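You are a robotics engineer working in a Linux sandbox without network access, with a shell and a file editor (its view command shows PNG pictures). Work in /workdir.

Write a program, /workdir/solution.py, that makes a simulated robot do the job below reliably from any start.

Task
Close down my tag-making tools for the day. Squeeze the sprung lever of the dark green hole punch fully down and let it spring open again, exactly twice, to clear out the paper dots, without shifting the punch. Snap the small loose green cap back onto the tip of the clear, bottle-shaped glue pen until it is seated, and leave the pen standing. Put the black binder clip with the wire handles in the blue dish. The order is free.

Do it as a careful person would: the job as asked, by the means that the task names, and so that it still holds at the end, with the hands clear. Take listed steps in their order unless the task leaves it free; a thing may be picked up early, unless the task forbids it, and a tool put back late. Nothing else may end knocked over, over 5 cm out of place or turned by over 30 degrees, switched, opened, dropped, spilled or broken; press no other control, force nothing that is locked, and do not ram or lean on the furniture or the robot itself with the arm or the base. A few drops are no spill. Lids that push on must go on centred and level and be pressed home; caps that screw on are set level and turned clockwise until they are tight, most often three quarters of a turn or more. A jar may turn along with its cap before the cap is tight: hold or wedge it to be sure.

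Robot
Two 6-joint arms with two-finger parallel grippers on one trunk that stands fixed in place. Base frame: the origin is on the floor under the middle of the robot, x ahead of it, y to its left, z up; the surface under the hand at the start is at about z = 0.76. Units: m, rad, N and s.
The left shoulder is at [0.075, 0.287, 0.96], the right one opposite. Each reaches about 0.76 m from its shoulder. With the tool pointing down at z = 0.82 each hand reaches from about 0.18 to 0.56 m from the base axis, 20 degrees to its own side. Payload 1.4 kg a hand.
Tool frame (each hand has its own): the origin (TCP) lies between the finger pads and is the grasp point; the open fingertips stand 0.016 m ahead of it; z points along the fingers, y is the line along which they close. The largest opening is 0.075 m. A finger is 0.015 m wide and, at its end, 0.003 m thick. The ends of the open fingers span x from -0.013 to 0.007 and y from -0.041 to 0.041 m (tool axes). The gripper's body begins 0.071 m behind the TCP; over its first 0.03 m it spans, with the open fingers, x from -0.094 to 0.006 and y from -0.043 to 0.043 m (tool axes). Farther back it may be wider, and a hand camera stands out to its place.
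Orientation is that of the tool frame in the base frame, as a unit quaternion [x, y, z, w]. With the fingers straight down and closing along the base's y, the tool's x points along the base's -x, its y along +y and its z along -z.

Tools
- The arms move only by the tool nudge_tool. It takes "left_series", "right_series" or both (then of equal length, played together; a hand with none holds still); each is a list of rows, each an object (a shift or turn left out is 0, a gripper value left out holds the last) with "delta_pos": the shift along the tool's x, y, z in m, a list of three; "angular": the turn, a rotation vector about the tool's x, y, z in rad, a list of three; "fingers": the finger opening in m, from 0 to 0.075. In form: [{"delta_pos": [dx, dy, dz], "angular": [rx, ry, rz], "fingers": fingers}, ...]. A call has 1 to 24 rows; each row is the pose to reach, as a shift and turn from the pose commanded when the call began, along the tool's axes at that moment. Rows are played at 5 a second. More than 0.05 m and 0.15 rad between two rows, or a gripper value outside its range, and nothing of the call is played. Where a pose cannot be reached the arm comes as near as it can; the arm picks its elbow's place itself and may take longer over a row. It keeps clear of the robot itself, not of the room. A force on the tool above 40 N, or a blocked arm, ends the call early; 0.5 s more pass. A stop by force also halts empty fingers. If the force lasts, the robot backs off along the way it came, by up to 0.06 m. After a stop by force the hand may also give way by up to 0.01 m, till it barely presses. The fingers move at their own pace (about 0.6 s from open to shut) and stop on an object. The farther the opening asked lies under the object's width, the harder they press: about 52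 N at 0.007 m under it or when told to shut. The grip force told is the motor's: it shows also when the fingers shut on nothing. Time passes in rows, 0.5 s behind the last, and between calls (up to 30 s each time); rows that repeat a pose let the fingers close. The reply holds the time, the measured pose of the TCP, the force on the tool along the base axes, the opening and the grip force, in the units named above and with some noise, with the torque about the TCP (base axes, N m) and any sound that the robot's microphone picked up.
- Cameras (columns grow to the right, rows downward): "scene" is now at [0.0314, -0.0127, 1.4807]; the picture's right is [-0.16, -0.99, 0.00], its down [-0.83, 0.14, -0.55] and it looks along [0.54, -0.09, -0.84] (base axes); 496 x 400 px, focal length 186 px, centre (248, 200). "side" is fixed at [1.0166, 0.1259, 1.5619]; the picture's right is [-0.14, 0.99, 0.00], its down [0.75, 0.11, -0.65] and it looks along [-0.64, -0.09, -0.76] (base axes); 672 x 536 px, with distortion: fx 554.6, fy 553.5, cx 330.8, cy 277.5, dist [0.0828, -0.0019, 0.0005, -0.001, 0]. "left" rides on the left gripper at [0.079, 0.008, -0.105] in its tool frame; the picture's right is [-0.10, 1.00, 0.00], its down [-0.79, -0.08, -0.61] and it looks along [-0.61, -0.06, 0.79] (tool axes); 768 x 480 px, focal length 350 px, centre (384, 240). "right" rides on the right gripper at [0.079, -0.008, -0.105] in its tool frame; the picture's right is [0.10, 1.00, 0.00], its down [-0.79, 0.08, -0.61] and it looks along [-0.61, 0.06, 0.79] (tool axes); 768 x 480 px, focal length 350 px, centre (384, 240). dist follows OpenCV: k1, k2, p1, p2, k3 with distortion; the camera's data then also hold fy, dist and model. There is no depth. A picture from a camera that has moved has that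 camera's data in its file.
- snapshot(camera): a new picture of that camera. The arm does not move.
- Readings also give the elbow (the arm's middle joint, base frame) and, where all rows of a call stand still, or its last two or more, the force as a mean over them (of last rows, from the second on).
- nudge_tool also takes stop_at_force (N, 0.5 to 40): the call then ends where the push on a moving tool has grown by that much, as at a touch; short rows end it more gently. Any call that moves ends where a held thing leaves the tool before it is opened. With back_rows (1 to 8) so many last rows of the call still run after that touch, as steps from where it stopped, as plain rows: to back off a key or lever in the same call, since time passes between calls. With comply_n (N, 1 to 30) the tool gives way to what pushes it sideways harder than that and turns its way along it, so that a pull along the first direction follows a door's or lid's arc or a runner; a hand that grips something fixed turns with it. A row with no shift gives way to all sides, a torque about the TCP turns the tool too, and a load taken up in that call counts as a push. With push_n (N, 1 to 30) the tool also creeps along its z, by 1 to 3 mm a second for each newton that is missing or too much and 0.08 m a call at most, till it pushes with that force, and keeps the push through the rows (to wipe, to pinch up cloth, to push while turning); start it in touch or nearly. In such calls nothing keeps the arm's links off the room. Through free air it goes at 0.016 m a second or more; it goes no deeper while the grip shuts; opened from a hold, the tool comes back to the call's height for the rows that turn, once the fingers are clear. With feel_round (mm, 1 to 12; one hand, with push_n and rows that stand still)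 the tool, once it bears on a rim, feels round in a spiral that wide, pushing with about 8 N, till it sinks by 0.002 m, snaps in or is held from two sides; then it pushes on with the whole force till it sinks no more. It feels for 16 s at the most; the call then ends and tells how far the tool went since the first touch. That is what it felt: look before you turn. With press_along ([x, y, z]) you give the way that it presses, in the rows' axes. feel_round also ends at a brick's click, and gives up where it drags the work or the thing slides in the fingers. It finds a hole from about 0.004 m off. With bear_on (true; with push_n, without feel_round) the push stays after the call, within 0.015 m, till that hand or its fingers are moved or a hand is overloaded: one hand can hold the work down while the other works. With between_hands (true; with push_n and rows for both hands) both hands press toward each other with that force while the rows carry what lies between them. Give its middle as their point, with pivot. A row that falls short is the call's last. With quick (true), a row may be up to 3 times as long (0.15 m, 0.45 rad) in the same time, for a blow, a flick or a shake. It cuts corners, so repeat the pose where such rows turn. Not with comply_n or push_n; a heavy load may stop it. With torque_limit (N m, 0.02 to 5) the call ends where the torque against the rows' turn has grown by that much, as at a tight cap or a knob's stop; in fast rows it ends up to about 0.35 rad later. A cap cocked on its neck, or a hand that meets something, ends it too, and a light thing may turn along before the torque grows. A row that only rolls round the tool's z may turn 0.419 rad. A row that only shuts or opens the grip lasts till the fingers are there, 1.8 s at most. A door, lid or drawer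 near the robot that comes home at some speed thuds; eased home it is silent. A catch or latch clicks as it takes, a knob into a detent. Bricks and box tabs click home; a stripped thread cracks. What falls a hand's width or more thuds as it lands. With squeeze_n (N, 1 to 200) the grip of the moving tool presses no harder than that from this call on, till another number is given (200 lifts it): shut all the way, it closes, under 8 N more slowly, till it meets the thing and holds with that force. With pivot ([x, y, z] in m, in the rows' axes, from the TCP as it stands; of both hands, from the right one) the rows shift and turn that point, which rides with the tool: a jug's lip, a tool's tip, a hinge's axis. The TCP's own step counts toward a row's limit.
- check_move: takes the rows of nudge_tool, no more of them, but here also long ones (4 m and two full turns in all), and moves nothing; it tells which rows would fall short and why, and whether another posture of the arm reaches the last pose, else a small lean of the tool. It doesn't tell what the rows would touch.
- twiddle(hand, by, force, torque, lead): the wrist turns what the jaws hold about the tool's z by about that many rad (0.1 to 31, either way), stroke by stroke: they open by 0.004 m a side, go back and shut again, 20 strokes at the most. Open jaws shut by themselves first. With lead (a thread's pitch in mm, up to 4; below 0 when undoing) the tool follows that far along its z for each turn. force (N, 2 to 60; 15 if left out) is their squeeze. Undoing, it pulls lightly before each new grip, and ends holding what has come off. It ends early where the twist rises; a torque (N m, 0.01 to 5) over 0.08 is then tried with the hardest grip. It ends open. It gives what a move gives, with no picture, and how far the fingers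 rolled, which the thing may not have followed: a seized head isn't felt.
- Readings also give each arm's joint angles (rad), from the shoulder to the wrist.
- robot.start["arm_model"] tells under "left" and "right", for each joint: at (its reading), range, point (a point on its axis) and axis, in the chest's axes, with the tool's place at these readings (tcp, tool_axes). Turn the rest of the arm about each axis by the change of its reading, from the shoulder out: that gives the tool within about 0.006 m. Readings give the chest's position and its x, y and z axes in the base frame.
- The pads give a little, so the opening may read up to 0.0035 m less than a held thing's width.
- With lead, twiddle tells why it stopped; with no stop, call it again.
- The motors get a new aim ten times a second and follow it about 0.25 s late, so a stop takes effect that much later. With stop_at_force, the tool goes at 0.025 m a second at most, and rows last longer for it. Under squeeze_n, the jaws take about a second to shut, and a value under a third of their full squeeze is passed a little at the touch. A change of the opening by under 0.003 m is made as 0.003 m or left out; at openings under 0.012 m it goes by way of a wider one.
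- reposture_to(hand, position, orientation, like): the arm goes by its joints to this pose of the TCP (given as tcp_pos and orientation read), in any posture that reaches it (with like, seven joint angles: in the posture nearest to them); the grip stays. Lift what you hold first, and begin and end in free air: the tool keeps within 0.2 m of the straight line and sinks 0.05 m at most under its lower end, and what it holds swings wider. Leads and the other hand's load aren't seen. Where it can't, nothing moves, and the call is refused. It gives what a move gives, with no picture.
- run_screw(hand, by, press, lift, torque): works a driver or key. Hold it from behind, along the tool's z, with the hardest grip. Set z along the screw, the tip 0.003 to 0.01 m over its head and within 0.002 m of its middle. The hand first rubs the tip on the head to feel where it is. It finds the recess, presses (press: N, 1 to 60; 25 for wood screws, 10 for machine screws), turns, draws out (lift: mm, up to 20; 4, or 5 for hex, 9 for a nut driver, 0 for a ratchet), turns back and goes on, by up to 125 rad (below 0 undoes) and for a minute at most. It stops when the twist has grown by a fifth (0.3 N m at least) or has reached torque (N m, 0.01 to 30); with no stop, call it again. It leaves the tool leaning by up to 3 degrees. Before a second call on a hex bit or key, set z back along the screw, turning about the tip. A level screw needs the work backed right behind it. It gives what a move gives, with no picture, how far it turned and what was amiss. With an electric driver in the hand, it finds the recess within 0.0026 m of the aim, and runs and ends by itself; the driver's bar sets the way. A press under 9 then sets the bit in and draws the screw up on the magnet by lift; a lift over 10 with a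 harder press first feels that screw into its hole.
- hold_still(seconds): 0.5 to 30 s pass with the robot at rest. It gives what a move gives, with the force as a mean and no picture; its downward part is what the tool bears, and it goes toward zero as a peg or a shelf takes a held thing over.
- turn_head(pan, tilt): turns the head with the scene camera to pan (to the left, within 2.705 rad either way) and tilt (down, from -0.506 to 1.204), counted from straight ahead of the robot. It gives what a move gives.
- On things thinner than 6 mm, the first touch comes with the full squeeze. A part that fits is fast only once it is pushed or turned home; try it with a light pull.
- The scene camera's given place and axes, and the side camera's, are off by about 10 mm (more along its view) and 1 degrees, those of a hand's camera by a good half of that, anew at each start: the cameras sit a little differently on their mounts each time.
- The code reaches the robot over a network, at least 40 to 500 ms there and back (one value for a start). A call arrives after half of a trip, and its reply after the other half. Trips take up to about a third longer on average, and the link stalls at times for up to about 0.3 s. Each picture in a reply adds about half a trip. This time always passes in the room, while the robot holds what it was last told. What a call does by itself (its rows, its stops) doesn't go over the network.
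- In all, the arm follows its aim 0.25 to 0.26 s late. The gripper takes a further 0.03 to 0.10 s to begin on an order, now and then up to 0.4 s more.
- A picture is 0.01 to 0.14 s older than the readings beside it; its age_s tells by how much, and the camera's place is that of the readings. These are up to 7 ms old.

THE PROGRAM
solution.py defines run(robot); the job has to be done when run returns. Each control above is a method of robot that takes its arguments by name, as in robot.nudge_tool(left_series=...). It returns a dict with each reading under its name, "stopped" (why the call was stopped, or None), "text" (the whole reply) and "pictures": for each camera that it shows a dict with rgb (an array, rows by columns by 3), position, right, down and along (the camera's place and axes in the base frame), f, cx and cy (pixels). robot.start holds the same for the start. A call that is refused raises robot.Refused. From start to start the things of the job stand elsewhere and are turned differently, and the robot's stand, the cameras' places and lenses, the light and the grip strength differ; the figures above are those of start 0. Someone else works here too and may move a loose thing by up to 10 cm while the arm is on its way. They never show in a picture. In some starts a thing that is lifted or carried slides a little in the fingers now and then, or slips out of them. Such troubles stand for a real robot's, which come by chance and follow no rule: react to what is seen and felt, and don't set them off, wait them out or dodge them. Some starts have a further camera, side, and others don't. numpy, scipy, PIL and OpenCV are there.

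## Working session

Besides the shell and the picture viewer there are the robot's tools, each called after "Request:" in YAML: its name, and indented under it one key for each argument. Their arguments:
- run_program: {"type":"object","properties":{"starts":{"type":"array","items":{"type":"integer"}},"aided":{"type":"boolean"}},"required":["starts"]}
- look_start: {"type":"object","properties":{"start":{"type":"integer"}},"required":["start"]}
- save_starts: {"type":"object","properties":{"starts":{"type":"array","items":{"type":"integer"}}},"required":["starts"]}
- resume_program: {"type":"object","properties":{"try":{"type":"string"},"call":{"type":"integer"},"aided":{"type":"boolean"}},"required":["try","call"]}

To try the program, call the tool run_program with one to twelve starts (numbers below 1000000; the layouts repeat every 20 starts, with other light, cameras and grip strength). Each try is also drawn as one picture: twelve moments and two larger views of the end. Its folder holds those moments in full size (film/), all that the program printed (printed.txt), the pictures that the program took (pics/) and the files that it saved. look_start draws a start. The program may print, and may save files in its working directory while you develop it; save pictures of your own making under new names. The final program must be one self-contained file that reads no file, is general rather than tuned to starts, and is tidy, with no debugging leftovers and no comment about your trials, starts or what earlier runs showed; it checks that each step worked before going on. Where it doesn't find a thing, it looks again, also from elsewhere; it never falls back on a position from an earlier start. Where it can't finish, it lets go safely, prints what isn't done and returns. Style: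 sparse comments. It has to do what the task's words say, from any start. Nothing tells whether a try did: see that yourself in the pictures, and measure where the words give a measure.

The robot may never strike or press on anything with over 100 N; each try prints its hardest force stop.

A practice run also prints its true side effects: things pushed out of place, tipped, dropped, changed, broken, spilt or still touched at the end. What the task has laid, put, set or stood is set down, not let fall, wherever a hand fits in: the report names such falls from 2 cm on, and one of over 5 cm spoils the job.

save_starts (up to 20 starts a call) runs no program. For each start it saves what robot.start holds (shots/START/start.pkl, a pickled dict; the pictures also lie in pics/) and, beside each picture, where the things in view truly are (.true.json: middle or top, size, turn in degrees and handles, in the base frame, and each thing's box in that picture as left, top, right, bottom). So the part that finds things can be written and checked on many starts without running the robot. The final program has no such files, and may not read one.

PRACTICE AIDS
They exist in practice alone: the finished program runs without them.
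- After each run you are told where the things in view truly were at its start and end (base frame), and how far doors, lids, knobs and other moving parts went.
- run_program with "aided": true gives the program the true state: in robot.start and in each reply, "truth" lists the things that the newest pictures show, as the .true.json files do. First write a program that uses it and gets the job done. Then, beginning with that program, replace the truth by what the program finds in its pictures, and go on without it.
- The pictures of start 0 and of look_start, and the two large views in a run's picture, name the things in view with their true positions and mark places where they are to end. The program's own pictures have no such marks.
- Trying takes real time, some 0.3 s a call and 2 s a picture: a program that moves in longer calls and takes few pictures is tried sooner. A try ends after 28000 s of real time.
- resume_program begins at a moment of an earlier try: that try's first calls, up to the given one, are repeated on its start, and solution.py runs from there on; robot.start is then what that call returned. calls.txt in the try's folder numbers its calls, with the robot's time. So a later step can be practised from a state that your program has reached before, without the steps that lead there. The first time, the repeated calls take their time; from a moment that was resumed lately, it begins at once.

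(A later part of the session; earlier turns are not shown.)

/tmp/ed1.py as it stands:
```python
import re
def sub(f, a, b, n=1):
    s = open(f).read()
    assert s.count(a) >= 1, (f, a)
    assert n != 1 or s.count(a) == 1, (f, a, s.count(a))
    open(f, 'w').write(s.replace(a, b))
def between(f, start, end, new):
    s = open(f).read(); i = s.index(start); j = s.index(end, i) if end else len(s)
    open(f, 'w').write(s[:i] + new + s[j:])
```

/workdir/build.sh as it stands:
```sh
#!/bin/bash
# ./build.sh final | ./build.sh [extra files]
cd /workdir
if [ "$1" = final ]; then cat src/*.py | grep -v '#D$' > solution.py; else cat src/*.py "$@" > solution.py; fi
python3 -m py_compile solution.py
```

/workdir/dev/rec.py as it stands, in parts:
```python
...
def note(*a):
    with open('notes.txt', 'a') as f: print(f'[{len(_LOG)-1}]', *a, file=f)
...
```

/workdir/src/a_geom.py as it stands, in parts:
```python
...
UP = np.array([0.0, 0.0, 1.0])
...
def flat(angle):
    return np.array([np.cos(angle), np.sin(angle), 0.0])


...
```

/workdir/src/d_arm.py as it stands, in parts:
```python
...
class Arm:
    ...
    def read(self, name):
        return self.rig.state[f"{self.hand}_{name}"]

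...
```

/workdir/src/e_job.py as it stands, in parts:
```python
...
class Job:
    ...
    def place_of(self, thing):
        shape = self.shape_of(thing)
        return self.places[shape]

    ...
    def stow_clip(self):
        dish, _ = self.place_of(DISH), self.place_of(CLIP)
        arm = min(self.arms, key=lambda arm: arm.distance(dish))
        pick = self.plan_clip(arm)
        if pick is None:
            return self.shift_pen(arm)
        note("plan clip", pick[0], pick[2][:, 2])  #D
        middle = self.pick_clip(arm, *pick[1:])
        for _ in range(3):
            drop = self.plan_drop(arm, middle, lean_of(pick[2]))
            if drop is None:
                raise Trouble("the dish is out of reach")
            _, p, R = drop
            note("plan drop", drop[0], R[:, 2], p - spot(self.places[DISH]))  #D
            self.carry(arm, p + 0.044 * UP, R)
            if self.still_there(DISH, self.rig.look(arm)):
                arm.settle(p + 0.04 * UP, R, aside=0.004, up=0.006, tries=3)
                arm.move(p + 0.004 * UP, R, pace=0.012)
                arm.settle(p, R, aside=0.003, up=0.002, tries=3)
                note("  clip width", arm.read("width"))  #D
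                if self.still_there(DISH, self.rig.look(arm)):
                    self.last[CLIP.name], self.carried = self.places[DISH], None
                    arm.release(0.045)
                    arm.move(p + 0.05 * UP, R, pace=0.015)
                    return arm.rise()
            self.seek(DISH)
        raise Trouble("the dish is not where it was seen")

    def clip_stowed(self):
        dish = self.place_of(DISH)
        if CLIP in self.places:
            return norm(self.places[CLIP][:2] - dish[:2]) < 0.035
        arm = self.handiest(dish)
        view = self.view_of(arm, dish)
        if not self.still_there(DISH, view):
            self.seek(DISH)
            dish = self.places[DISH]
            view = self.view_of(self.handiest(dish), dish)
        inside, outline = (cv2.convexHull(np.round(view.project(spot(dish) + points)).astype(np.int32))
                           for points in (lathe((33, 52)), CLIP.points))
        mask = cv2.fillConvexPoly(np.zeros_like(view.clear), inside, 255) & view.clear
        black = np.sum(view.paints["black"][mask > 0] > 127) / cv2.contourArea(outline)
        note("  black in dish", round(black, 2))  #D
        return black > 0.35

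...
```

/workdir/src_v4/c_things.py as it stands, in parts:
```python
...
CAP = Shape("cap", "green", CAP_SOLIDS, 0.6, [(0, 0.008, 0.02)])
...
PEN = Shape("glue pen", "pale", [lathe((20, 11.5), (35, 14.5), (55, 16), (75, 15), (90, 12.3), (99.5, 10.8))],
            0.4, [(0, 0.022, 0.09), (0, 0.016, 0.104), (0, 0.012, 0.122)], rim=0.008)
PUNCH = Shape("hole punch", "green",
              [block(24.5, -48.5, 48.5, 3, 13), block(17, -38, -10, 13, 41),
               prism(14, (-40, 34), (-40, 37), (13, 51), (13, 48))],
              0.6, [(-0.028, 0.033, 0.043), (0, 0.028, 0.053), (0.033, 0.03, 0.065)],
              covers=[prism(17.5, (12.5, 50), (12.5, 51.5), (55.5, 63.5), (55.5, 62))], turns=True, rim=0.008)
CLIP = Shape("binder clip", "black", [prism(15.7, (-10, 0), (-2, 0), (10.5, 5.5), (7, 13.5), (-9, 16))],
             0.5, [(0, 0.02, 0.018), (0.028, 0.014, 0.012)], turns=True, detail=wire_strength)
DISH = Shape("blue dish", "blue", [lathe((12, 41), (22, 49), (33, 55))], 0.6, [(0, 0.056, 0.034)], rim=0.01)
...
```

```bash
cd /workdir && python3 - <<'E'
exec(open('/tmp/ed1.py').read())
f='src/e_job.py'
sub(f,'return black > 0.35','return black > 0.25')
sub(f,'''        dish, _ = self.place_of(DISH), self.place_of(CLIP)
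        arm =''','''        dish, _ = self.place_of(DISH), self.place_of(CLIP)
        if self.clip_stowed():
            return None
        arm =''')
E
export OMP_NUM_THREADS=1 OPENBLAS_NUM_THREADS=1; cd dev; cat t22.py; (timeout 500 python3 t22.py 1 > /tmp/r1.txt 2>&1 &) ; timeout 500 python3 t22.py 2 > /tmp/r2.txt 2>&1; sleep 5; cat /tmp/r1.txt /tmp/r2.txt | cut -c1-200 | tail -50
```

```text
from t21 import *
rng=np.random.default_rng(int(sys.argv[1]))
for s in [10,1,11,17,19] if sys.argv[1]=='0' else range(20):
    j=job_for(s);del j.places[CAP];c0=j.places[CLIP].copy()
    for k in range(1 if sys.argv[1]=='0' else 4):
        if sys.argv[1]!='0':
            while True:
                c=c0+np.r_[rng.uniform(0.04,0.1)*flat(rng.uniform(0,6.3))[:2],rng.uniform(-0.6,0.6)]
                m=c[:2]+0.015*flat(c[2])[:2]
                if norm(m-j.places[DISH][:2])>0.095 and norm(m-j.places[PEN][:2])>0.055: break
            j.places[CLIP]=c
        c=j.places[CLIP];t=time.time()
        pick,drop,arm=clipplan(j);o=[f'd {arm.distance(c):.2f} pen {norm(c[:2]-j.places[PEN][:2]):.3f} dish {norm(c[:2]-j.places[DISH][:2]):.3f}']
        if pick:
            R=pick[2];sk=wrap(2*(np.arctan2(-R[0,1],R[1,1])-j.places[CLIP][2]))/2
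            o.append(f'clip {pick[0]:.2f} {desc(arm,*pick[1:])} sk {sk:.2f} room {j.room(arm,[pick[1:]],0.055,CLIP):.3f} bank {R[2,1]:.2f}')
            o.append(f'drop {drop[0]:.2f} {desc(arm,*drop[1:])}' if drop else 'NODROP')
            if sys.argv[1]!='0' and drop and abs(sk)<0.4: continue
        else:
            other=j.rig.other(arm);pk=j.plan_clip(other,0)
            o.append('NOPICK; other: '+(f'{pk[0]:.2f} '+desc(other,*pk[1:]) if pk else 'none'))
        print(s,' | '.join(o),f'{time.time()-t:.1f}s',flush=True)
10 d 0.63 pen 0.092 dish 0.198 | NOPICK; other: none 4.4s
10 d 0.62 pen 0.094 dish 0.153 | NOPICK; other: none 3.5s
10 d 0.53 pen 0.053 dish 0.110 | clip 4.26 L lean 0.82 tw -0.78 sk -0.60 room 0.008 bank 0.20 | drop 0.10 L lean 0.82 tw 0.00 1.3s
16 d 0.67 pen 0.337 dish 0.229 | clip 2.82 L lean 0.82 tw 0.01 sk 0.45 room 0.006 bank 0.00 | drop 0.23 L lean 0.67 tw 0.00 5.0s
17 d 0.64 pen 0.386 dish 0.158 | clip 3.11 L lean 0.75 tw -0.77 sk -0.45 room 0.016 bank 0.20 | drop 0.00 L lean 0.75 tw 0.00 3.9s
```

```bash
cd /workdir && cat > dev/moved.py <<'E'


def _shift(self, shape, tag):
    if tag in self.__dict__ or shape not in self.places: return
    self.__dict__[tag] = 1
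    rng = np.random.default_rng(int(self.places[shape][0] * 1e6) % 9999)
    d = rng.choice([0.012, 0.03, 0.06, 0.09]) * flat(rng.uniform(0, 6.28))
    self.places[shape] = self.last[shape.name] = self.places[shape] + d + UP * shape.turns * rng.uniform(-0.3, 0.3)
    note('MOVED', shape.name, d)
_cp, _sc, _wp = Job.cap_pen, Job.seat_cap, Job.work_punch
def _a(self): _shift(self, CAP, 'a'); return _cp(self)
def _b(self, *a): _shift(self, PEN, 'b'); return _sc(self, *a)
def _c(self): _shift(self, PUNCH, 'c'); return _wp(self)
Job.cap_pen, Job.seat_cap, Job.work_punch = _a, _b, _c
Job.clip_stowed = lambda s: True
E
./build.sh dev/rec.py dev/moved.py
```

```text
(no output)
```

Request:
run_program:
  starts: [14,15,16,17,18]
  aided: true

```text
start 14: the program ran to its end; ended at 310 s after 204 calls; force stops 0; side effects: none; picture: runs/026_start14/film.png
truly, at the start (base frame, m): punch lever middle [0.333, -0.12, 0.81], turned to -0.0 degrees (shut 0.0, open 22.0); glue pen middle [0.557, 0.014, 0.817], turned -157.0 degrees; binder clip middle [0.409, 0.108, 0.768], turned -82.0 degrees; blue sorting dish middle [0.566, 0.215, 0.776], turned -118.0 degrees; art brush middle [0.35, -0.541, 0.765], turned -45.0 degrees; pale yellow card middle [0.456, -0.424, 0.76], turned -141.0 degrees; rose-gold stapler middle [0.437, -0.311, 0.774], turned -32.0 degrees; staple magazine middle [0.444, -0.302, 0.774], turned to -0.0 degrees (shut 0.0, open 4.0); cap of the glue pen middle [0.481, 0.057, 0.769], turned -135.0 degrees; cut-out tea card middle [0.488, -0.484, 0.764], turned -149.0 degrees; stapler arm middle [0.461, -0.288, 0.774], turned to -0.0 degrees (shut 0.0, open 7.0); open white scrap box middle [0.513, -0.495, 0.782], turned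 -139.0 degrees; brown kraft card middle [0.475, -0.318, 0.76], turned -101.0 degrees; narrow dust flap of the white box middle [0.553, -0.444, 0.81], turned to -0.0 degrees (shut 155.0, open 0.0); cut-out ticket card middle [0.525, -0.524, 0.764], turned -123.0 degrees; one-hole punch middle [0.322, -0.11, 0.78], turned -135.0 degrees
truly, at the end (base frame, m): punch lever middle [0.333, -0.12, 0.81], turned to -0.0 degrees (shut 0.0, open 22.0); glue pen middle [0.559, 0.015, 0.817], turned -157.0 degrees; binder clip middle [0.409, 0.108, 0.768], turned -82.0 degrees; blue sorting dish middle [0.566, 0.215, 0.776], turned -118.0 degrees; art brush middle [0.35, -0.541, 0.765], turned -45.0 degrees; pale yellow card middle [0.456, -0.424, 0.76], turned -141.0 degrees; rose-gold stapler middle [0.437, -0.311, 0.774], turned -32.0 degrees; cut-out tea card middle [0.488, -0.484, 0.764], turned -149.0 degrees; open white scrap box middle [0.513, -0.495, 0.782], turned -139.0 degrees; staple magazine middle [0.444, -0.302, 0.774], turned to -0.0 degrees (shut 0.0, open 4.0); narrow dust flap of the white box middle [0.553, -0.444, 0.81], turned to -0.0 degrees (shut 155.0, open 0.0); cut-out ticket card middle [0.525, -0.524, 0.764], turned -123.0 degrees; stapler arm middle [0.461, -0.288, 0.774], turned to -0.0 degrees (shut 0.0, open 7.0); brown kraft card middle [0.475, -0.318, 0.76], turned -101.0 degrees; cap of the craft glue middle [0.609, -0.468, 0.884], turned 177.0 degrees; strip of peeled liner middle [0.546, -0.426, 0.764], turned -152.0 degrees
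truly, parts that move: punch lever turns from 0 (shut) to 22 (open) degrees: -0 at the start, -0 to 22 on the way, -0 at the end; staple magazine turns from 0 (shut) to 4 (open) degrees: -0 at the start, -0 to -0 on the way, -0 at the end; stapler arm turns from 0 (shut) to 7 (open) degrees: -0 at the start, -0 to -0 on the way, -0 at the end; narrow dust flap of the white box turns from 155 (shut) to 0 (open) degrees: -0 at the start, -0 to -0 on the way, -0 at the end; blue side tab of the game carton turns from -5 (shut) to 150 (open) degrees: -0 at the start, -0 to -0 on the way, -0 at the end; barcode flap of the game carton turns from -5 (shut) to 150 (open) degrees: -0 at the start, -0 to -0 on the way, -0 at the end

start 15: the program ran to its end; ended at 224 s after 127 calls; force stops 0; side effects: none; picture: runs/026_start15/film.png
truly, at the start (base frame, m): punch lever middle [0.57, -0.15, 0.81], turned to -0.0 degrees (shut 0.0, open 22.0); glue pen middle [0.42, -0.022, 0.817], turned 6.0 degrees; binder clip middle [0.451, 0.147, 0.768], turned 57.0 degrees; blue sorting dish middle [0.623, 0.196, 0.776], turned -10.0 degrees; cap of the glue pen middle [0.55, 0.08, 0.769], turned -90.0 degrees; one-hole punch middle [0.555, -0.15, 0.78], turned -90.0 degrees
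truly, at the end (base frame, m): punch lever middle [0.57, -0.15, 0.81], turned to -0.0 degrees (shut 0.0, open 22.0); glue pen middle [0.42, -0.022, 0.817], turned 6.0 degrees; binder clip middle [0.451, 0.147, 0.768], turned 57.0 degrees; blue sorting dish middle [0.623, 0.196, 0.776], turned -10.0 degrees
truly, parts that move: punch lever turns from 0 (shut) to 22 (open) degrees: -0 at the start, -0 to -0 on the way, -0 at the end; blue side tab of the game carton turns from -5 (shut) to 150 (open) degrees: -0 at the start, -0 to -0 on the way, -0 at the end; barcode flap of the game carton turns from -5 (shut) to 150 (open) degrees: -0 at the start, -0 to -0 on the way, -0 at the end; stapler arm turns from 0 (shut) to 7 (open) degrees: -0 at the start, -0 to -0 on the way, -0 at the end; staple magazine turns from 0 (shut) to 4 (open) degrees: -0 at the start, -0 to -0 on the way, -0 at the end
Not done: working the punch twice (no hand can get at the punch).

start 16: the program ran to its end; ended at 492 s after 303 calls; force stops 0; side effects: glue pen tipped; glue pen was pushed out of place; picture: runs/026_start16/film.png
truly, at the start (base frame, m): punch lever middle [0.297, -0.156, 0.81], turned to -0.0 degrees (shut 0.0, open 22.0); glue pen middle [0.324, -0.02, 0.817], turned 79.0 degrees; binder clip middle [0.575, 0.052, 0.768], turned 49.0 degrees; blue sorting dish middle [0.489, 0.164, 0.776], turned -102.0 degrees; one-hole punch middle [0.286, -0.145, 0.78], turned -135.0 degrees; cap of the glue pen middle [0.445, 0.021, 0.769], turned -135.0 degrees; stapler arm middle [0.426, -0.324, 0.774], turned to -0.0 degrees (shut 0.0, open 7.0); staple magazine middle [0.408, -0.337, 0.774], turned to -0.0 degrees (shut 0.0, open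 4.0); rose-gold stapler middle [0.402, -0.347, 0.774], turned -32.0 degrees; cream hang card with a checked header middle [0.547, -0.199, 0.762], turned -130.0 degrees; brown kraft card middle [0.439, -0.353, 0.76], turned -101.0 degrees; plain white card middle [0.573, -0.209, 0.76], turned -142.0 degrees; aged tan card middle [0.512, -0.32, 0.761], turned -180.0 degrees; strip of tape backing middle [0.52, -0.346, 0.762], its own corners [[0.522, -0.331, 0.763], [0.51, -0.357, 0.762], [0.517, -0.361, 0.762], [0.528, -0.333, 0.763]], 100% lying open; blue side tab of the game carton middle [0.626, -0.104, 0.772], turned to -0.0 degrees (shut -5.0, open 150.0); windmill postage stamp middle [0.622, -0.23, 0.762], turned -131.0 degrees
truly, at the end (base frame, m): punch lever middle [0.297, -0.156, 0.81], turned to -0.0 degrees (shut 0.0, open 22.0); glue pen middle [0.385, -0.048, 0.775], turned 61.0 degrees; binder clip middle [0.575, 0.052, 0.768], turned 49.0 degrees; blue sorting dish middle [0.489, 0.164, 0.776], turned -102.0 degrees; strip of white gauze middle [0.187, -0.442, 0.761], its own corners [[0.221, -0.377, 0.761], [0.124, -0.485, 0.76], [0.152, -0.509, 0.76], [0.248, -0.398, 0.762]], 96% lying open; art brush middle [0.315, -0.576, 0.765], turned -45.0 degrees; pale yellow card middle [0.421, -0.46, 0.76], turned -141.0 degrees; rose-gold stapler middle [0.402, -0.347, 0.774], turned -32.0 degrees; cut-out tea card middle [0.452, -0.519, 0.764], turned -149.0 degrees; staple magazine middle [0.408, -0.337, 0.774], turned to -0.0 degrees (shut 0.0, open 4.0); open white scrap box middle [0.477, -0.53, 0.782], turned -139.0 degrees; stapler arm middle [0.426, -0.324, 0.774], turned to -0.0 degrees (shut 0.0, open 7.0); narrow dust flap of the white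 box middle [0.518, -0.48, 0.81], turned to -0.0 degrees (shut 155.0, open 0.0); brown kraft card middle [0.439, -0.353, 0.76], turned -101.0 degrees; cut-out ticket card middle [0.49, -0.56, 0.764], turned -123.0 degrees; strip of peeled liner middle [0.51, -0.461, 0.764], turned -152.0 degrees
truly, parts that move: punch lever turns from 0 (shut) to 22 (open) degrees: -0 at the start, -0 to -0 on the way, -0 at the end; stapler arm turns from 0 (shut) to 7 (open) degrees: -0 at the start, -0 to -0 on the way, -0 at the end; staple magazine turns from 0 (shut) to 4 (open) degrees: -0 at the start, -0 to -0 on the way, -0 at the end; blue side tab of the game carton turns from -5 (shut) to 150 (open) degrees: -0 at the start, -0 to -0 on the way, -0 at the end; narrow dust flap of the white box turns from 155 (shut) to 0 (open) degrees: -0 at the start, -0 to -0 on the way, -0 at the end; barcode flap of the game carton turns from -5 (shut) to 150 (open) degrees: -0 at the start, -0 to -0 on the way, -0 at the end
Not done: capping the glue pen (the glue pen is nowhere to be seen).
Not done: working the punch twice (no hand can get at the punch).

start 17: the program ran to its end; ended at 297 s after 189 calls; force stops 0; side effects: none; picture: runs/026_start17/film.png
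truly, at the start (base frame, m): punch lever middle [0.297, -0.085, 0.81], turned to -0.0 degrees (shut 0.0, open 22.0); glue pen middle [0.365, 0.066, 0.817], turned -98.0 degrees; binder clip middle [0.644, 0.193, 0.768], turned 85.0 degrees; blue sorting dish middle [0.545, 0.284, 0.776], turned -149.0 degrees; one-hole punch middle [0.286, -0.074, 0.78], turned -135.0 degrees; cap of the glue pen middle [0.445, 0.092, 0.769], turned -135.0 degrees; staple magazine middle [0.408, -0.267, 0.774], turned to -0.0 degrees (shut 0.0, open 4.0); stapler arm middle [0.426, -0.253, 0.774], turned to -0.0 degrees (shut 0.0, open 7.0); rose-gold stapler middle [0.402, -0.276, 0.774], turned -32.0 degrees; brown kraft card middle [0.439, -0.282, 0.76], turned -101.0 degrees; cream hang card with a checked header middle [0.547, -0.129, 0.762], turned -130.0 degrees; aged tan card middle [0.512, -0.25, 0.761], turned -180.0 degrees; plain white card middle [0.573, -0.138, 0.76], turned -142.0 degrees; strip of tape backing middle [0.52, -0.275, 0.762], its own corners [[0.522, -0.26, 0.763], [0.51, -0.286, 0.762], [0.517, -0.29, 0.762], [0.528, -0.262, 0.763]], 100% lying open; pale yellow card middle [0.421, -0.389, 0.76], turned -141.0 degrees; blue side tab of the game carton middle [0.626, -0.034, 0.772], turned to -0.0 degrees (shut -5.0, open 150.0)
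truly, at the end (base frame, m): punch lever middle [0.297, -0.085, 0.81], turned to -0.0 degrees (shut 0.0, open 22.0); glue pen middle [0.365, 0.066, 0.817], turned -97.0 degrees; binder clip middle [0.644, 0.193, 0.768], turned 85.0 degrees; blue sorting dish middle [0.545, 0.284, 0.776], turned -149.0 degrees; art brush middle [0.315, -0.506, 0.765], turned -45.0 degrees; pale yellow card middle [0.421, -0.389, 0.76], turned -141.0 degrees; cut-out tea card middle [0.452, -0.449, 0.764], turned -149.0 degrees; open white scrap box middle [0.477, -0.459, 0.782], turned -139.0 degrees; rose-gold stapler middle [0.402, -0.276, 0.774], turned -32.0 degrees; cut-out ticket card middle [0.49, -0.489, 0.764], turned -123.0 degrees; narrow dust flap of the white box middle [0.518, -0.409, 0.81], turned to -0.0 degrees (shut 155.0, open 0.0); staple magazine middle [0.408, -0.267, 0.774], turned to -0.0 degrees (shut 0.0, open 4.0); cap of the craft glue middle [0.574, -0.433, 0.884], turned 177.0 degrees; strip of peeled liner middle [0.51, -0.39, 0.764], turned -152.0 degrees; brown kraft card middle [0.439, -0.282, 0.76], turned -101.0 degrees; piece of inked corrugated board middle [0.515, -0.38, 0.762], turned -135.0 degrees
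truly, parts that move: punch lever turns from 0 (shut) to 22 (open) degrees: -0 at the start, -0 to 22 on the way, -0 at the end; staple magazine turns from 0 (shut) to 4 (open) degrees: -0 at the start, -0 to -0 on the way, -0 at the end; stapler arm turns from 0 (shut) to 7 (open) degrees: -0 at the start, -0 to -0 on the way, -0 at the end; blue side tab of the game carton turns from -5 (shut) to 150 (open) degrees: -0 at the start, -0 to -0 on the way, -0 at the end; narrow dust flap of the white box turns from 155 (shut) to 0 (open) degrees: -0 at the start, -0 to -0 on the way, -0 at the end; barcode flap of the game carton turns from -5 (shut) to 150 (open) degrees: -0 at the start, -0 to -0 on the way, -0 at the end

start 18: the program ran to its end; ended at 333 s after 196 calls; force stops 0; side effects: none; picture: runs/026_start18/film.png
truly, at the start (base frame, m): punch lever middle [0.297, -0.085, 0.81], turned to -0.0 degrees (shut 0.0, open 22.0); glue pen middle [0.455, 0.021, 0.817], turned -166.0 degrees; binder clip middle [0.39, 0.163, 0.768], turned -33.0 degrees; blue sorting dish middle [0.666, 0.378, 0.776], turned -180.0 degrees; one-hole punch middle [0.286, -0.074, 0.78], turned -135.0 degrees; cap of the glue pen middle [0.445, 0.092, 0.769], turned -135.0 degrees; stapler arm middle [0.426, -0.253, 0.774], turned to -0.0 degrees (shut 0.0, open 7.0); staple magazine middle [0.408, -0.267, 0.774], turned to -0.0 degrees (shut 0.0, open 4.0); rose-gold stapler middle [0.402, -0.276, 0.774], turned -32.0 degrees; brown kraft card middle [0.439, -0.282, 0.76], turned -101.0 degrees; cream hang card with a checked header middle [0.547, -0.129, 0.762], turned -130.0 degrees; aged tan card middle [0.512, -0.25, 0.761], turned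 -180.0 degrees; strip of white gauze middle [0.187, -0.371, 0.761], its own corners [[0.221, -0.306, 0.761], [0.124, -0.415, 0.76], [0.152, -0.438, 0.76], [0.248, -0.328, 0.762]], 96% lying open; plain white card middle [0.573, -0.138, 0.76], turned -142.0 degrees; blue side tab of the game carton middle [0.626, -0.034, 0.772], turned to -0.0 degrees (shut -5.0, open 150.0); pale yellow card middle [0.421, -0.389, 0.76], turned -141.0 degrees
truly, at the end (base frame, m): punch lever middle [0.298, -0.085, 0.81], turned to -0.0 degrees (shut 0.0, open 22.0); glue pen middle [0.455, 0.02, 0.817], turned -166.0 degrees; binder clip middle [0.39, 0.163, 0.768], turned -33.0 degrees; blue sorting dish middle [0.666, 0.378, 0.776], turned -180.0 degrees; art brush middle [0.315, -0.506, 0.765], turned -45.0 degrees; strip of white gauze middle [0.187, -0.371, 0.761], its own corners [[0.221, -0.306, 0.761], [0.124, -0.415, 0.76], [0.152, -0.438, 0.76], [0.248, -0.328, 0.762]], 96% lying open; pale yellow card middle [0.421, -0.389, 0.76], turned -141.0 degrees; cut-out tea card middle [0.452, -0.449, 0.764], turned -149.0 degrees; open white scrap box middle [0.477, -0.459, 0.782], turned -139.0 degrees; rose-gold stapler middle [0.402, -0.276, 0.774], turned -32.0 degrees; narrow dust flap of the white box middle [0.518, -0.409, 0.81], turned to -0.0 degrees (shut 155.0, open 0.0); cut-out ticket card middle [0.49, -0.489, 0.764], turned -123.0 degrees; cap of the craft glue middle [0.574, -0.433, 0.884], turned 177.0 degrees; staple magazine middle [0.408, -0.267, 0.774], turned to -0.0 degrees (shut 0.0, open 4.0); strip of peeled liner middle [0.51, -0.39, 0.764], turned -152.0 degrees; piece of inked corrugated board middle [0.515, -0.38, 0.762], turned -135.0 degrees
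truly, parts that move: punch lever turns from 0 (shut) to 22 (open) degrees: -0 at the start, -0 to 22 on the way, -0 at the end; stapler arm turns from 0 (shut) to 7 (open) degrees: -0 at the start, -0 to -0 on the way, -0 at the end; staple magazine turns from 0 (shut) to 4 (open) degrees: -0 at the start, -0 to -0 on the way, -0 at the end; blue side tab of the game carton turns from -5 (shut) to 150 (open) degrees: -0 at the start, -0 to -0 on the way, -0 at the end; narrow dust flap of the white box turns from 155 (shut) to 0 (open) degrees: -0 at the start, -0 to -0 on the way, -0 at the end; barcode flap of the game carton turns from -5 (shut) to 150 (open) degrees: -0 at the start, -0 to -0 on the way, -0 at the end
```

```bash
cd /workdir && python3 sumry.py 026
```

```text
026_start14 minlink 2|cap:0.9, 0.75, 0.6|pen:0.81|punch:0.85|clip:0.89|dish:0.9|@34 MOVED cap [-0.0064 0.0102 0. ]|cap 1.731 R|@53 check cap 0.95 1.0 [ 6.6 -9.9 0. ] 0.06|@61 cap:0.9, 0.77, 0.6[0.482 0.0596 0. ]|@61 AGAIN the cap did not show in its place|cap 2.012 R|@88 MOVED glue pen [-0.0156 0.0579 0. ]|axis 0.01 [4. 0.25 0. ]|@108 pen:0.83[0.558 0.0168 0. ]|snap@9.0|@137 capped 0.85 1.0 [2.6 0.2 0. ]|@137 MOVED hole punch [-0.0117 -0.0589 0. ]|punch 0.8 R|@142 check hole punch 0.65 0.87 [ 4.5 6.1 -1210.3] 0.21|@150 punch:0.87[ 0.3227 -0.1071 5.4934]|@150 AGAIN the hole punch did not show in its place|punch 1.0 R|T|L25.7/29.9|T|L25.8/29.7|@203 capped 0.84 1.0 [ 0.1 -0.3 0. ]
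026_start15 minlink 6|cap:0.86, 0.73, 0.6|pen:0.67|punch:0.81|clip:0.86|dish:0.84|@34 MOVED cap [-0.0111 -0.0046 0. ]|cap 1.121|@43 check cap 0.93 1.0 [11.2 4.5 0. ] 0.1|@50 cap:0.89, 0.76, 0.6[0.556 0.0768 0. ]|@50 AGAIN the cap did not show in its place|cap 1.137|@72 MOVED glue pen [-0.0096 0.0072 0. ]|axis 0.25 [ 5. -3.25 0. ]|@87 pen:0.6[ 0.4262 -0.0259 0. ]|@93 held 0.7 [-0.8 2.5] 0.0108 0.66|@97 held 0.7 [-0.6 1.4] 0.0108 0.68|@100 held 0.68 [-0.6 1.1] 0.0108 0.66|snap@9.0|@124 capped 0.93 1.0 [ 1. -0.1 0. ]|@124 MOVED hole punch [ 0.0687 -0.0582 0. ]|@124 TROUBLE no hand can get at the punch|@126 capped 0.93 1.0 [0. 0.1 0. ]|@126 TROUBLE no hand can get at the punch
026_start16 minlink 4|cap:0.87, 0.76, 0.6|pen:0.82|punch:0.82|clip:0.8|dish:0.88|@34 MOVED cap [0.0738 0.0515 0. ]|cap 2.085|@46 check cap 0.0 1.0 [0. 0. 0.] 0.0|@53 cap:0.9, 0.76, 0.6[0.4369 0.0324 0. ]|@53 AGAIN the cap did not show in its place|cap 0.974|@71 MOVED glue pen [-0.0484 0.0758 0. ]|axis 0.12 [4.5 5. 0. ]|@87 pen:0.72[ 0.3149 -0.0114 0. ]|@115 NOSNAP 0|@123 pen:0.4None|@139 pen:0.43[ 0.4899 -0.1198 0. ]|@139 AGAIN this hand cannot bring the cap to the pen|@152 cap:0.89, 0.76, 0.6[0.4368 0.033 0. ]|cap 1.055 R|@158 check glue pen 0.39 1.0 [ -8.1 -42.9 0. ] 0.14|@164 pen:0.4None|@180 pen:0.4None|@197 pen:0.4None|@197 TROUBLE the glue pen is nowhere to be seen|@197 MOVED hole punch [-0.0886 0.0158 0. ]|@199 REPLY ["right hand would fall short: row 8 (row 8: the arm would meet the robot's body; short by 0.061 m and 0.192 rad; no clear posture reaches the last pose from here)"]|@200 REPLY ["right hand would fall short: row 7, 8 (row 7: the arm would meet the robot's body; short by 0.009 m and 0.0 rad; no clear posture reaches the last pose from here)"]|@201 REPLY ["right hand would fall short: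 row 7, 8 (row 7: the arm would meet the robot's body; short by 0.016 m and 0.0 rad; no clear posture reaches the last pose from here)"]|@202 REPLY ["right hand would fall short: row 8 (row 8: the arm would meet the robot's body; short by 0.032 m and 0.07 rad; no clear posture reaches the last pose from here; it does with the tool turned by [-0.07, 0.262,|@203 REPLY ["right hand would fall short: row 7, 8 (row 7: the arm would meet the robot's body; short by 0.008 m and 0.0 rad; no clear posture reaches the last pose from here)"]|@204 REPLY ["right hand would fall short: row 7, 8 (row 7: the arm would meet the robot's body; short by 0.004 m and 0.0 rad; no clear posture reaches the last pose from here)"]|@205 REPLY ["right hand would fall short: row 7, 8 (row 7: the arm would meet the robot's body; short by 0.028 m and 0.0 rad; no clear posture reaches the last pose from here)"]|@206 REPLY ["right hand would fall short: row 7, 8 (row 7: the arm would meet the robot's body; short by 0.017 m and 0.0 rad; no clear posture reaches the last pose from here)"]|@207 REPLY ["right hand would fall short: row 7, 8 (row 7: the arm would meet the robot's body; short by 0.037 m and 0.0 rad; no clear posture reaches the last pose from here)"]|@208 REPLY ["left hand would fall short: row 7, 8 (row 7: the arm would meet the robot's body; short by 0.045 m and 0.0 rad; no clear posture rea
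026_start17 minlink 3|cap:0.89, 0.75, 0.6|pen:0.74|punch:0.83|clip:0.83|dish:0.88|@34 MOVED cap [-0.0201 0.0565 0. ]|cap 0.825|@43 check cap 0.0 1.0 [0. 0. 0.] 0.0|@50 cap:0.9, 0.79, 0.6[0.44 0.0995 0. ]|@50 AGAIN the cap did not show in its place|cap 1.942|@72 MOVED glue pen [0.0524 0.0292 0. ]|axis 0.0 [-4.25 -0.75 0. ]|@86 pen:0.71[0.3601 0.0724 0. ]|snap@10.5|@119 capped 0.89 1.0 [ 0.3 -0.4 0. ]|@119 MOVED hole punch [0.0619 0.0653 0. ]|punch 1.2 R|@125 check hole punch 0.0 1.0 [0. 0. 0.] 0.0|@133 punch:0.86[ 0.2829 -0.0703 5.5132]|@133 AGAIN the hole punch did not show in its place|punch 0.9 R|T|L25.9/29.7|T|L25.8/29.7|@188 capped 0.89 1.0 [0. 0.3 0. ]
026_start18 minlink 0|cap:0.87, 0.74, 0.6|pen:0.77|punch:0.83|clip:0.88|dish:0.89|@34 MOVED cap [-0.0898 0.006 0. ]|cap 1.056 R|@45 check cap 0.0 1.0 [0. 0. 0.] 0.0|@52 cap:0.9, 0.79, 0.6[0.4385 0.0937 0. ]|@52 AGAIN the cap did not show in its place|cap 2.017|@77 MOVED glue pen [-0.0082 0.0896 0. ]|axis 0.01 [-1.25 -1.25 0. ]|@92 pen:0.69[0.446 0.0217 0. ]|snap@9.0|@122 capped 0.93 1.0 [ 0.6 -0.7 0. ]|@122 MOVED hole punch [-0.0447 -0.04 0. ]|@124 REPLY ["right hand would fall short: row 8 (row 8: the arm would meet the robot's body; short by 0.013 m and 0.035 rad; no clear posture reaches the last pose from here; it does with the tool turned by [-0.209, 0.15|punch 1.0 R|@128 check hole punch 0.84 1.0 [ 46.5 40.8 -107.8] 0.01|@136 punch:0.86[ 0.2788 -0.0734 5.4959]|@136 AGAIN the hole punch did not show in its place|punch 0.9 R|T|L25.9/29.5|T|L26.6/29.6|@195 capped 0.93 1.0 [ 0.2 -0.2 0. ]
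```

```bash
cd /workdir && sed -n '/find glue pen/,/NOSNAP/p' runs/026_start16/notes.txt | grep -n "" | sed -n '/MOVED glue/,$p' | cut -d: -f2- | sed 's/np.float64//g; s/, .binder.*cap of/, cap/' | cut -c1-190 | head -60
```

```text
[71] MOVED glue pen [-0.0484  0.0758  0.    ]
[79]   settle 3 [ 0.6 -0.3  0.5 -2.  -1.8  0.1]
[80]   TRUE {'glue p': ([0.324, -0.02, 0.817], [0.036, 0.029, 0.114], 79.0), cap': ([0.276, 0.058, 0.887], [0.014, 0.014, 0.019], -167.0)}
[80]   held 0.96 [ 0.2 -0.2] 0.0112 0.95
[80]   axis 0.12 [4.5 5.  0. ]
[83]   TRUE {'glue p': ([0.324, -0.02, 0.817], [0.036, 0.029, 0.114], 79.0), cap': ([0.261, 0.123, 0.921], [0.014, 0.014, 0.019], 176.0)}
[85]   TRUE {'glue p': ([0.324, -0.02, 0.817], [0.036, 0.029, 0.114], 79.0), cap': ([0.212, 0.124, 0.921], [0.014, 0.014, 0.019], -149.0)}
[87]   TRUE {'glue p': ([0.324, -0.02, 0.817], [0.036, 0.029, 0.114], 79.0), cap': ([0.236, 0.038, 0.92], [0.014, 0.014, 0.019], -115.0)}
[87] find glue pen 3 [(0.72)] [ 0.3149 -0.0114  0.    ]
[91]   settle 0 [ 0.1  0.6  0.1  0.2 -1.8  0.5]
[92]   TRUE {'glue p': ([0.324, -0.02, 0.817], [0.036, 0.029, 0.114], 79.0), cap': ([0.323, -0.018, 0.888], [0.014, 0.014, 0.019], -152.0)}
[92]   held 0.97 [-0.1 -0.2] 0.0112 0.96
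[92]   axis 0.59 [ 0. -1.  0.]
[92]   off -0.1
[93]   settle 1 [ 0.5  0.5 -1.5 -0.6 -2.4  2.6]
[93]   lower [ -0.5  -0.5 119. ] [-2.4 11.7  0.5  3.6 -1.   0.8]
[94]   lower [ -1.2   1.6 114.7] [-1.2  5.3  2.7 -5.1 -0.5  0.8]
[95]   lower [ -0.6   1.  114.1] [-0.8 12.6  2.6 -8.5 -0.4  0.8]
[96]   lower [  0.8  -0.7 113.9] [-0.5 16.9  2.6 -4.6 -0.3  0.8]
[97]   lower [  1.8  -1.8 113.2] [-0.1 19.1  2.9  3.  -0.2  0.8]
[98]   lower [  2.3  -3.1 113.1] [ 0.3 19.5  8.3  7.7  1.8  0.9]
[99]   lower [  2.9  -2.6 113.1] [ 2.3 23.2  8.8 16.   2.3  0.8]
[100]   lower [  1.7  -3.  113. ] [-0.6 26.9  9.4 22.4  0.4  0.8]
[101]   lower [ -1.1   0.5 108.1] [-1.4 18.9 11.9 13.3  0.9  0.8]
[102]   lower [ -1.9   2.7 101.5] [-0.1  9.  10.   8.   1.4  0.8]
[103]   press 1.5 [ -2.    2.9 100.4] [-3.6, 3.4, 2.5] 2.9 [-0.7 -3.2  0.5 14.   0.2 -0.1]
[104]   press 3.0 [ -1.2   0.6 100.8] [-3.0, 4.2, 3.2] 4.5 [ 1.3 -3.2  0.5  5.   0.2 -0.1]
[105]   press 4.5 [  0.7  -0.9 100.6] [-2.9, 2.9, 3.7] 5.8 [-0.7 -1.2  0.5 -5.  -1.8 -0.1]
[106]   press 6.0 [  0.6  -1.4 100. ] [-1.5, 1.8, 5.8] 7.1 [-0.7  1.8 -1.5 -5.  -3.8 -0.1]
[107]   press 7.5 [  1.3  -1.6 100.1] [-2.1, 1.9, 7.2] 8.5 [-0.7  1.8 -1.5 -7.  -1.8 -0.1]
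[108]   press 9.0 [ 0.7 -2.2 99. ] [-4.3, 4.2, 9.1] 9.6 [  1.3   3.8   0.5 -11.   -1.8  -0.1]
[109]   press 10.5 [ 1.6 -2.5 99.1] [0.3, -0.4, 10.7] 11.0 [ -0.7   3.8   0.5 -14.   -3.8  -0.1]
[110]   press 12.0 [ 1.  -1.9 98.7] [0.1, -1.5, 12.4] 12.3 [ -0.7   3.8   1.5 -12.   -3.8  -0.1]
[111]   press 13.5 [-0.4 -0.5 97.6] [0.0, 0.7, 13.4] 13.6 [-0.7  5.8  1.5 -5.  -3.8  3.9]
[112]   press 15.0 [-0.8  0.2 97.5] [0.3, -0.9, 15.2] 15.1 [-0.7  5.8  1.5 -2.  -3.8  1.9]
[113]   press 16.5 [-2.   0.8 96.8] [-2.0, 0.5, 16.0] 16.4 [-0.7  5.8  3.5  0.  -6.8  1.9]
[114]   press 18.0 [-30.6  37.9  53.1] [-2.2, 1.4, 1.7] 2.0 [-0.7 83.8 63.5 59.   0.2  1.9]
[115]   press eased [-31.4  38.6  53.5] [-2.7, 2.9, 0.4]
[115] NOSNAP 0
[123] find glue pen 3 [0.4] None
[125]   TRUE {'glue p': ([0.385, -0.048, 0.775], [0.036, 0.029, 0.114], 61.0), cap': ([0.266, 0.109, 0.978], [0.014, 0.014, 0.019], -145.0)}
[127]   TRUE {'glue p': ([0.385, -0.048, 0.775], [0.036, 0.029, 0.114], 61.0), cap': ([0.249, 0.015, 0.946], [0.014, 0.014, 0.019], -134.0)}
[129]   TRUE {'glue p': ([0.385, -0.048, 0.775], [0.036, 0.029, 0.114], 61.0), cap': ([0.336, -0.087, 0.937], [0.014, 0.014, 0.019], -164.0)}
[131]   TRUE {'glue p': ([0.385, -0.048, 0.775], [0.036, 0.029, 0.114], 61.0), cap': ([0.46, 0.02, 0.938], [0.014, 0.014, 0.019], -168.0)}
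[133]   TRUE {'glue p': ([0.385, -0.048, 0.775], [0.036, 0.029, 0.114], 61.0), cap': ([0.386, 0.116, 0.958], [0.014, 0.014, 0.019], -165.0)}
[135]   TRUE {'glue p': ([0.385, -0.048, 0.775], [0.036, 0.029, 0.114], 61.0), cap': ([0.437, 0.174, 0.968], [0.014, 0.014, 0.019], -117.0)}
[137]   TRUE {'glue p': ([0.385, -0.048, 0.775], [0.036, 0.029, 0.114], 61.0), cap': ([0.561, 0.16, 0.94], [0.014, 0.014, 0.019], -103.0)}
[139]   TRUE {'glue p': ([0.385, -0.048, 0.775], [0.036, 0.029, 0.114], 61.0), cap': ([0.545, 0.332, 0.948], [0.014, 0.014, 0.019], -117.0)}
[139] find glue pen 3 [(0.43)] [ 0.4899 -0.1198  0.    ]
[139] AGAIN this hand cannot bring the cap to the pen
[143]   settle 1 [ 0.6 -0.2 -0.  -2.3 -5.3 -1.4]
[148]   TRUE {'glue p': ([0.385, -0.048, 0.775], [0.036, 0.029, 0.114], 61.0), cap': ([0.445, 0.022, 0.769], [0.014, 0.014, 0.019], -141.0)}
[150]   TRUE {'glue p': ([0.385, -0.048, 0.775], [0.036, 0.029, 0.114], 61.0), cap': ([0.445, 0.022, 0.769], [0.014, 0.014, 0.019], -141.0)}
[152]   TRUE {'glue p': ([0.385, -0.048, 0.775], [0.036, 0.029, 0.114], 61.0), cap': ([0.445, 0.022, 0.769], [0.014, 0.014, 0.019], -141.0)}
[152] find cap 0 [(0.89), (0.76), 0.6] [0.4368 0.033  0.    ]
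[156] plan cap 1.0556999422207927 right [ 0.3056  0.27   -0.9131]
[158]   TRUE {'glue p': ([0.385, -0.048, 0.775], [0.036, 0.029, 0.114], 61.0), cap': ([0.445, 0.022, 0.769], [0.014, 0.014, 0.019], -141.0)}
[158]   check glue pen 0.39 1.0 [ -8.1 -42.9   0. ] 0.14
[160]   TRUE {'glue p': ([0.385, -0.048, 0.775], [0.036, 0.029, 0.114], 61.0), cap': ([0.445, 0.022, 0.769], [0.014, 0.014, 0.019], -141.0)}
[162]   TRUE {'glue p': ([0.385, -0.048, 0.775], [0.036, 0.029, 0.114], 61.0), cap': ([0.445, 0.022, 0.769], [0.014, 0.014, 0.019], -141.0)}
```

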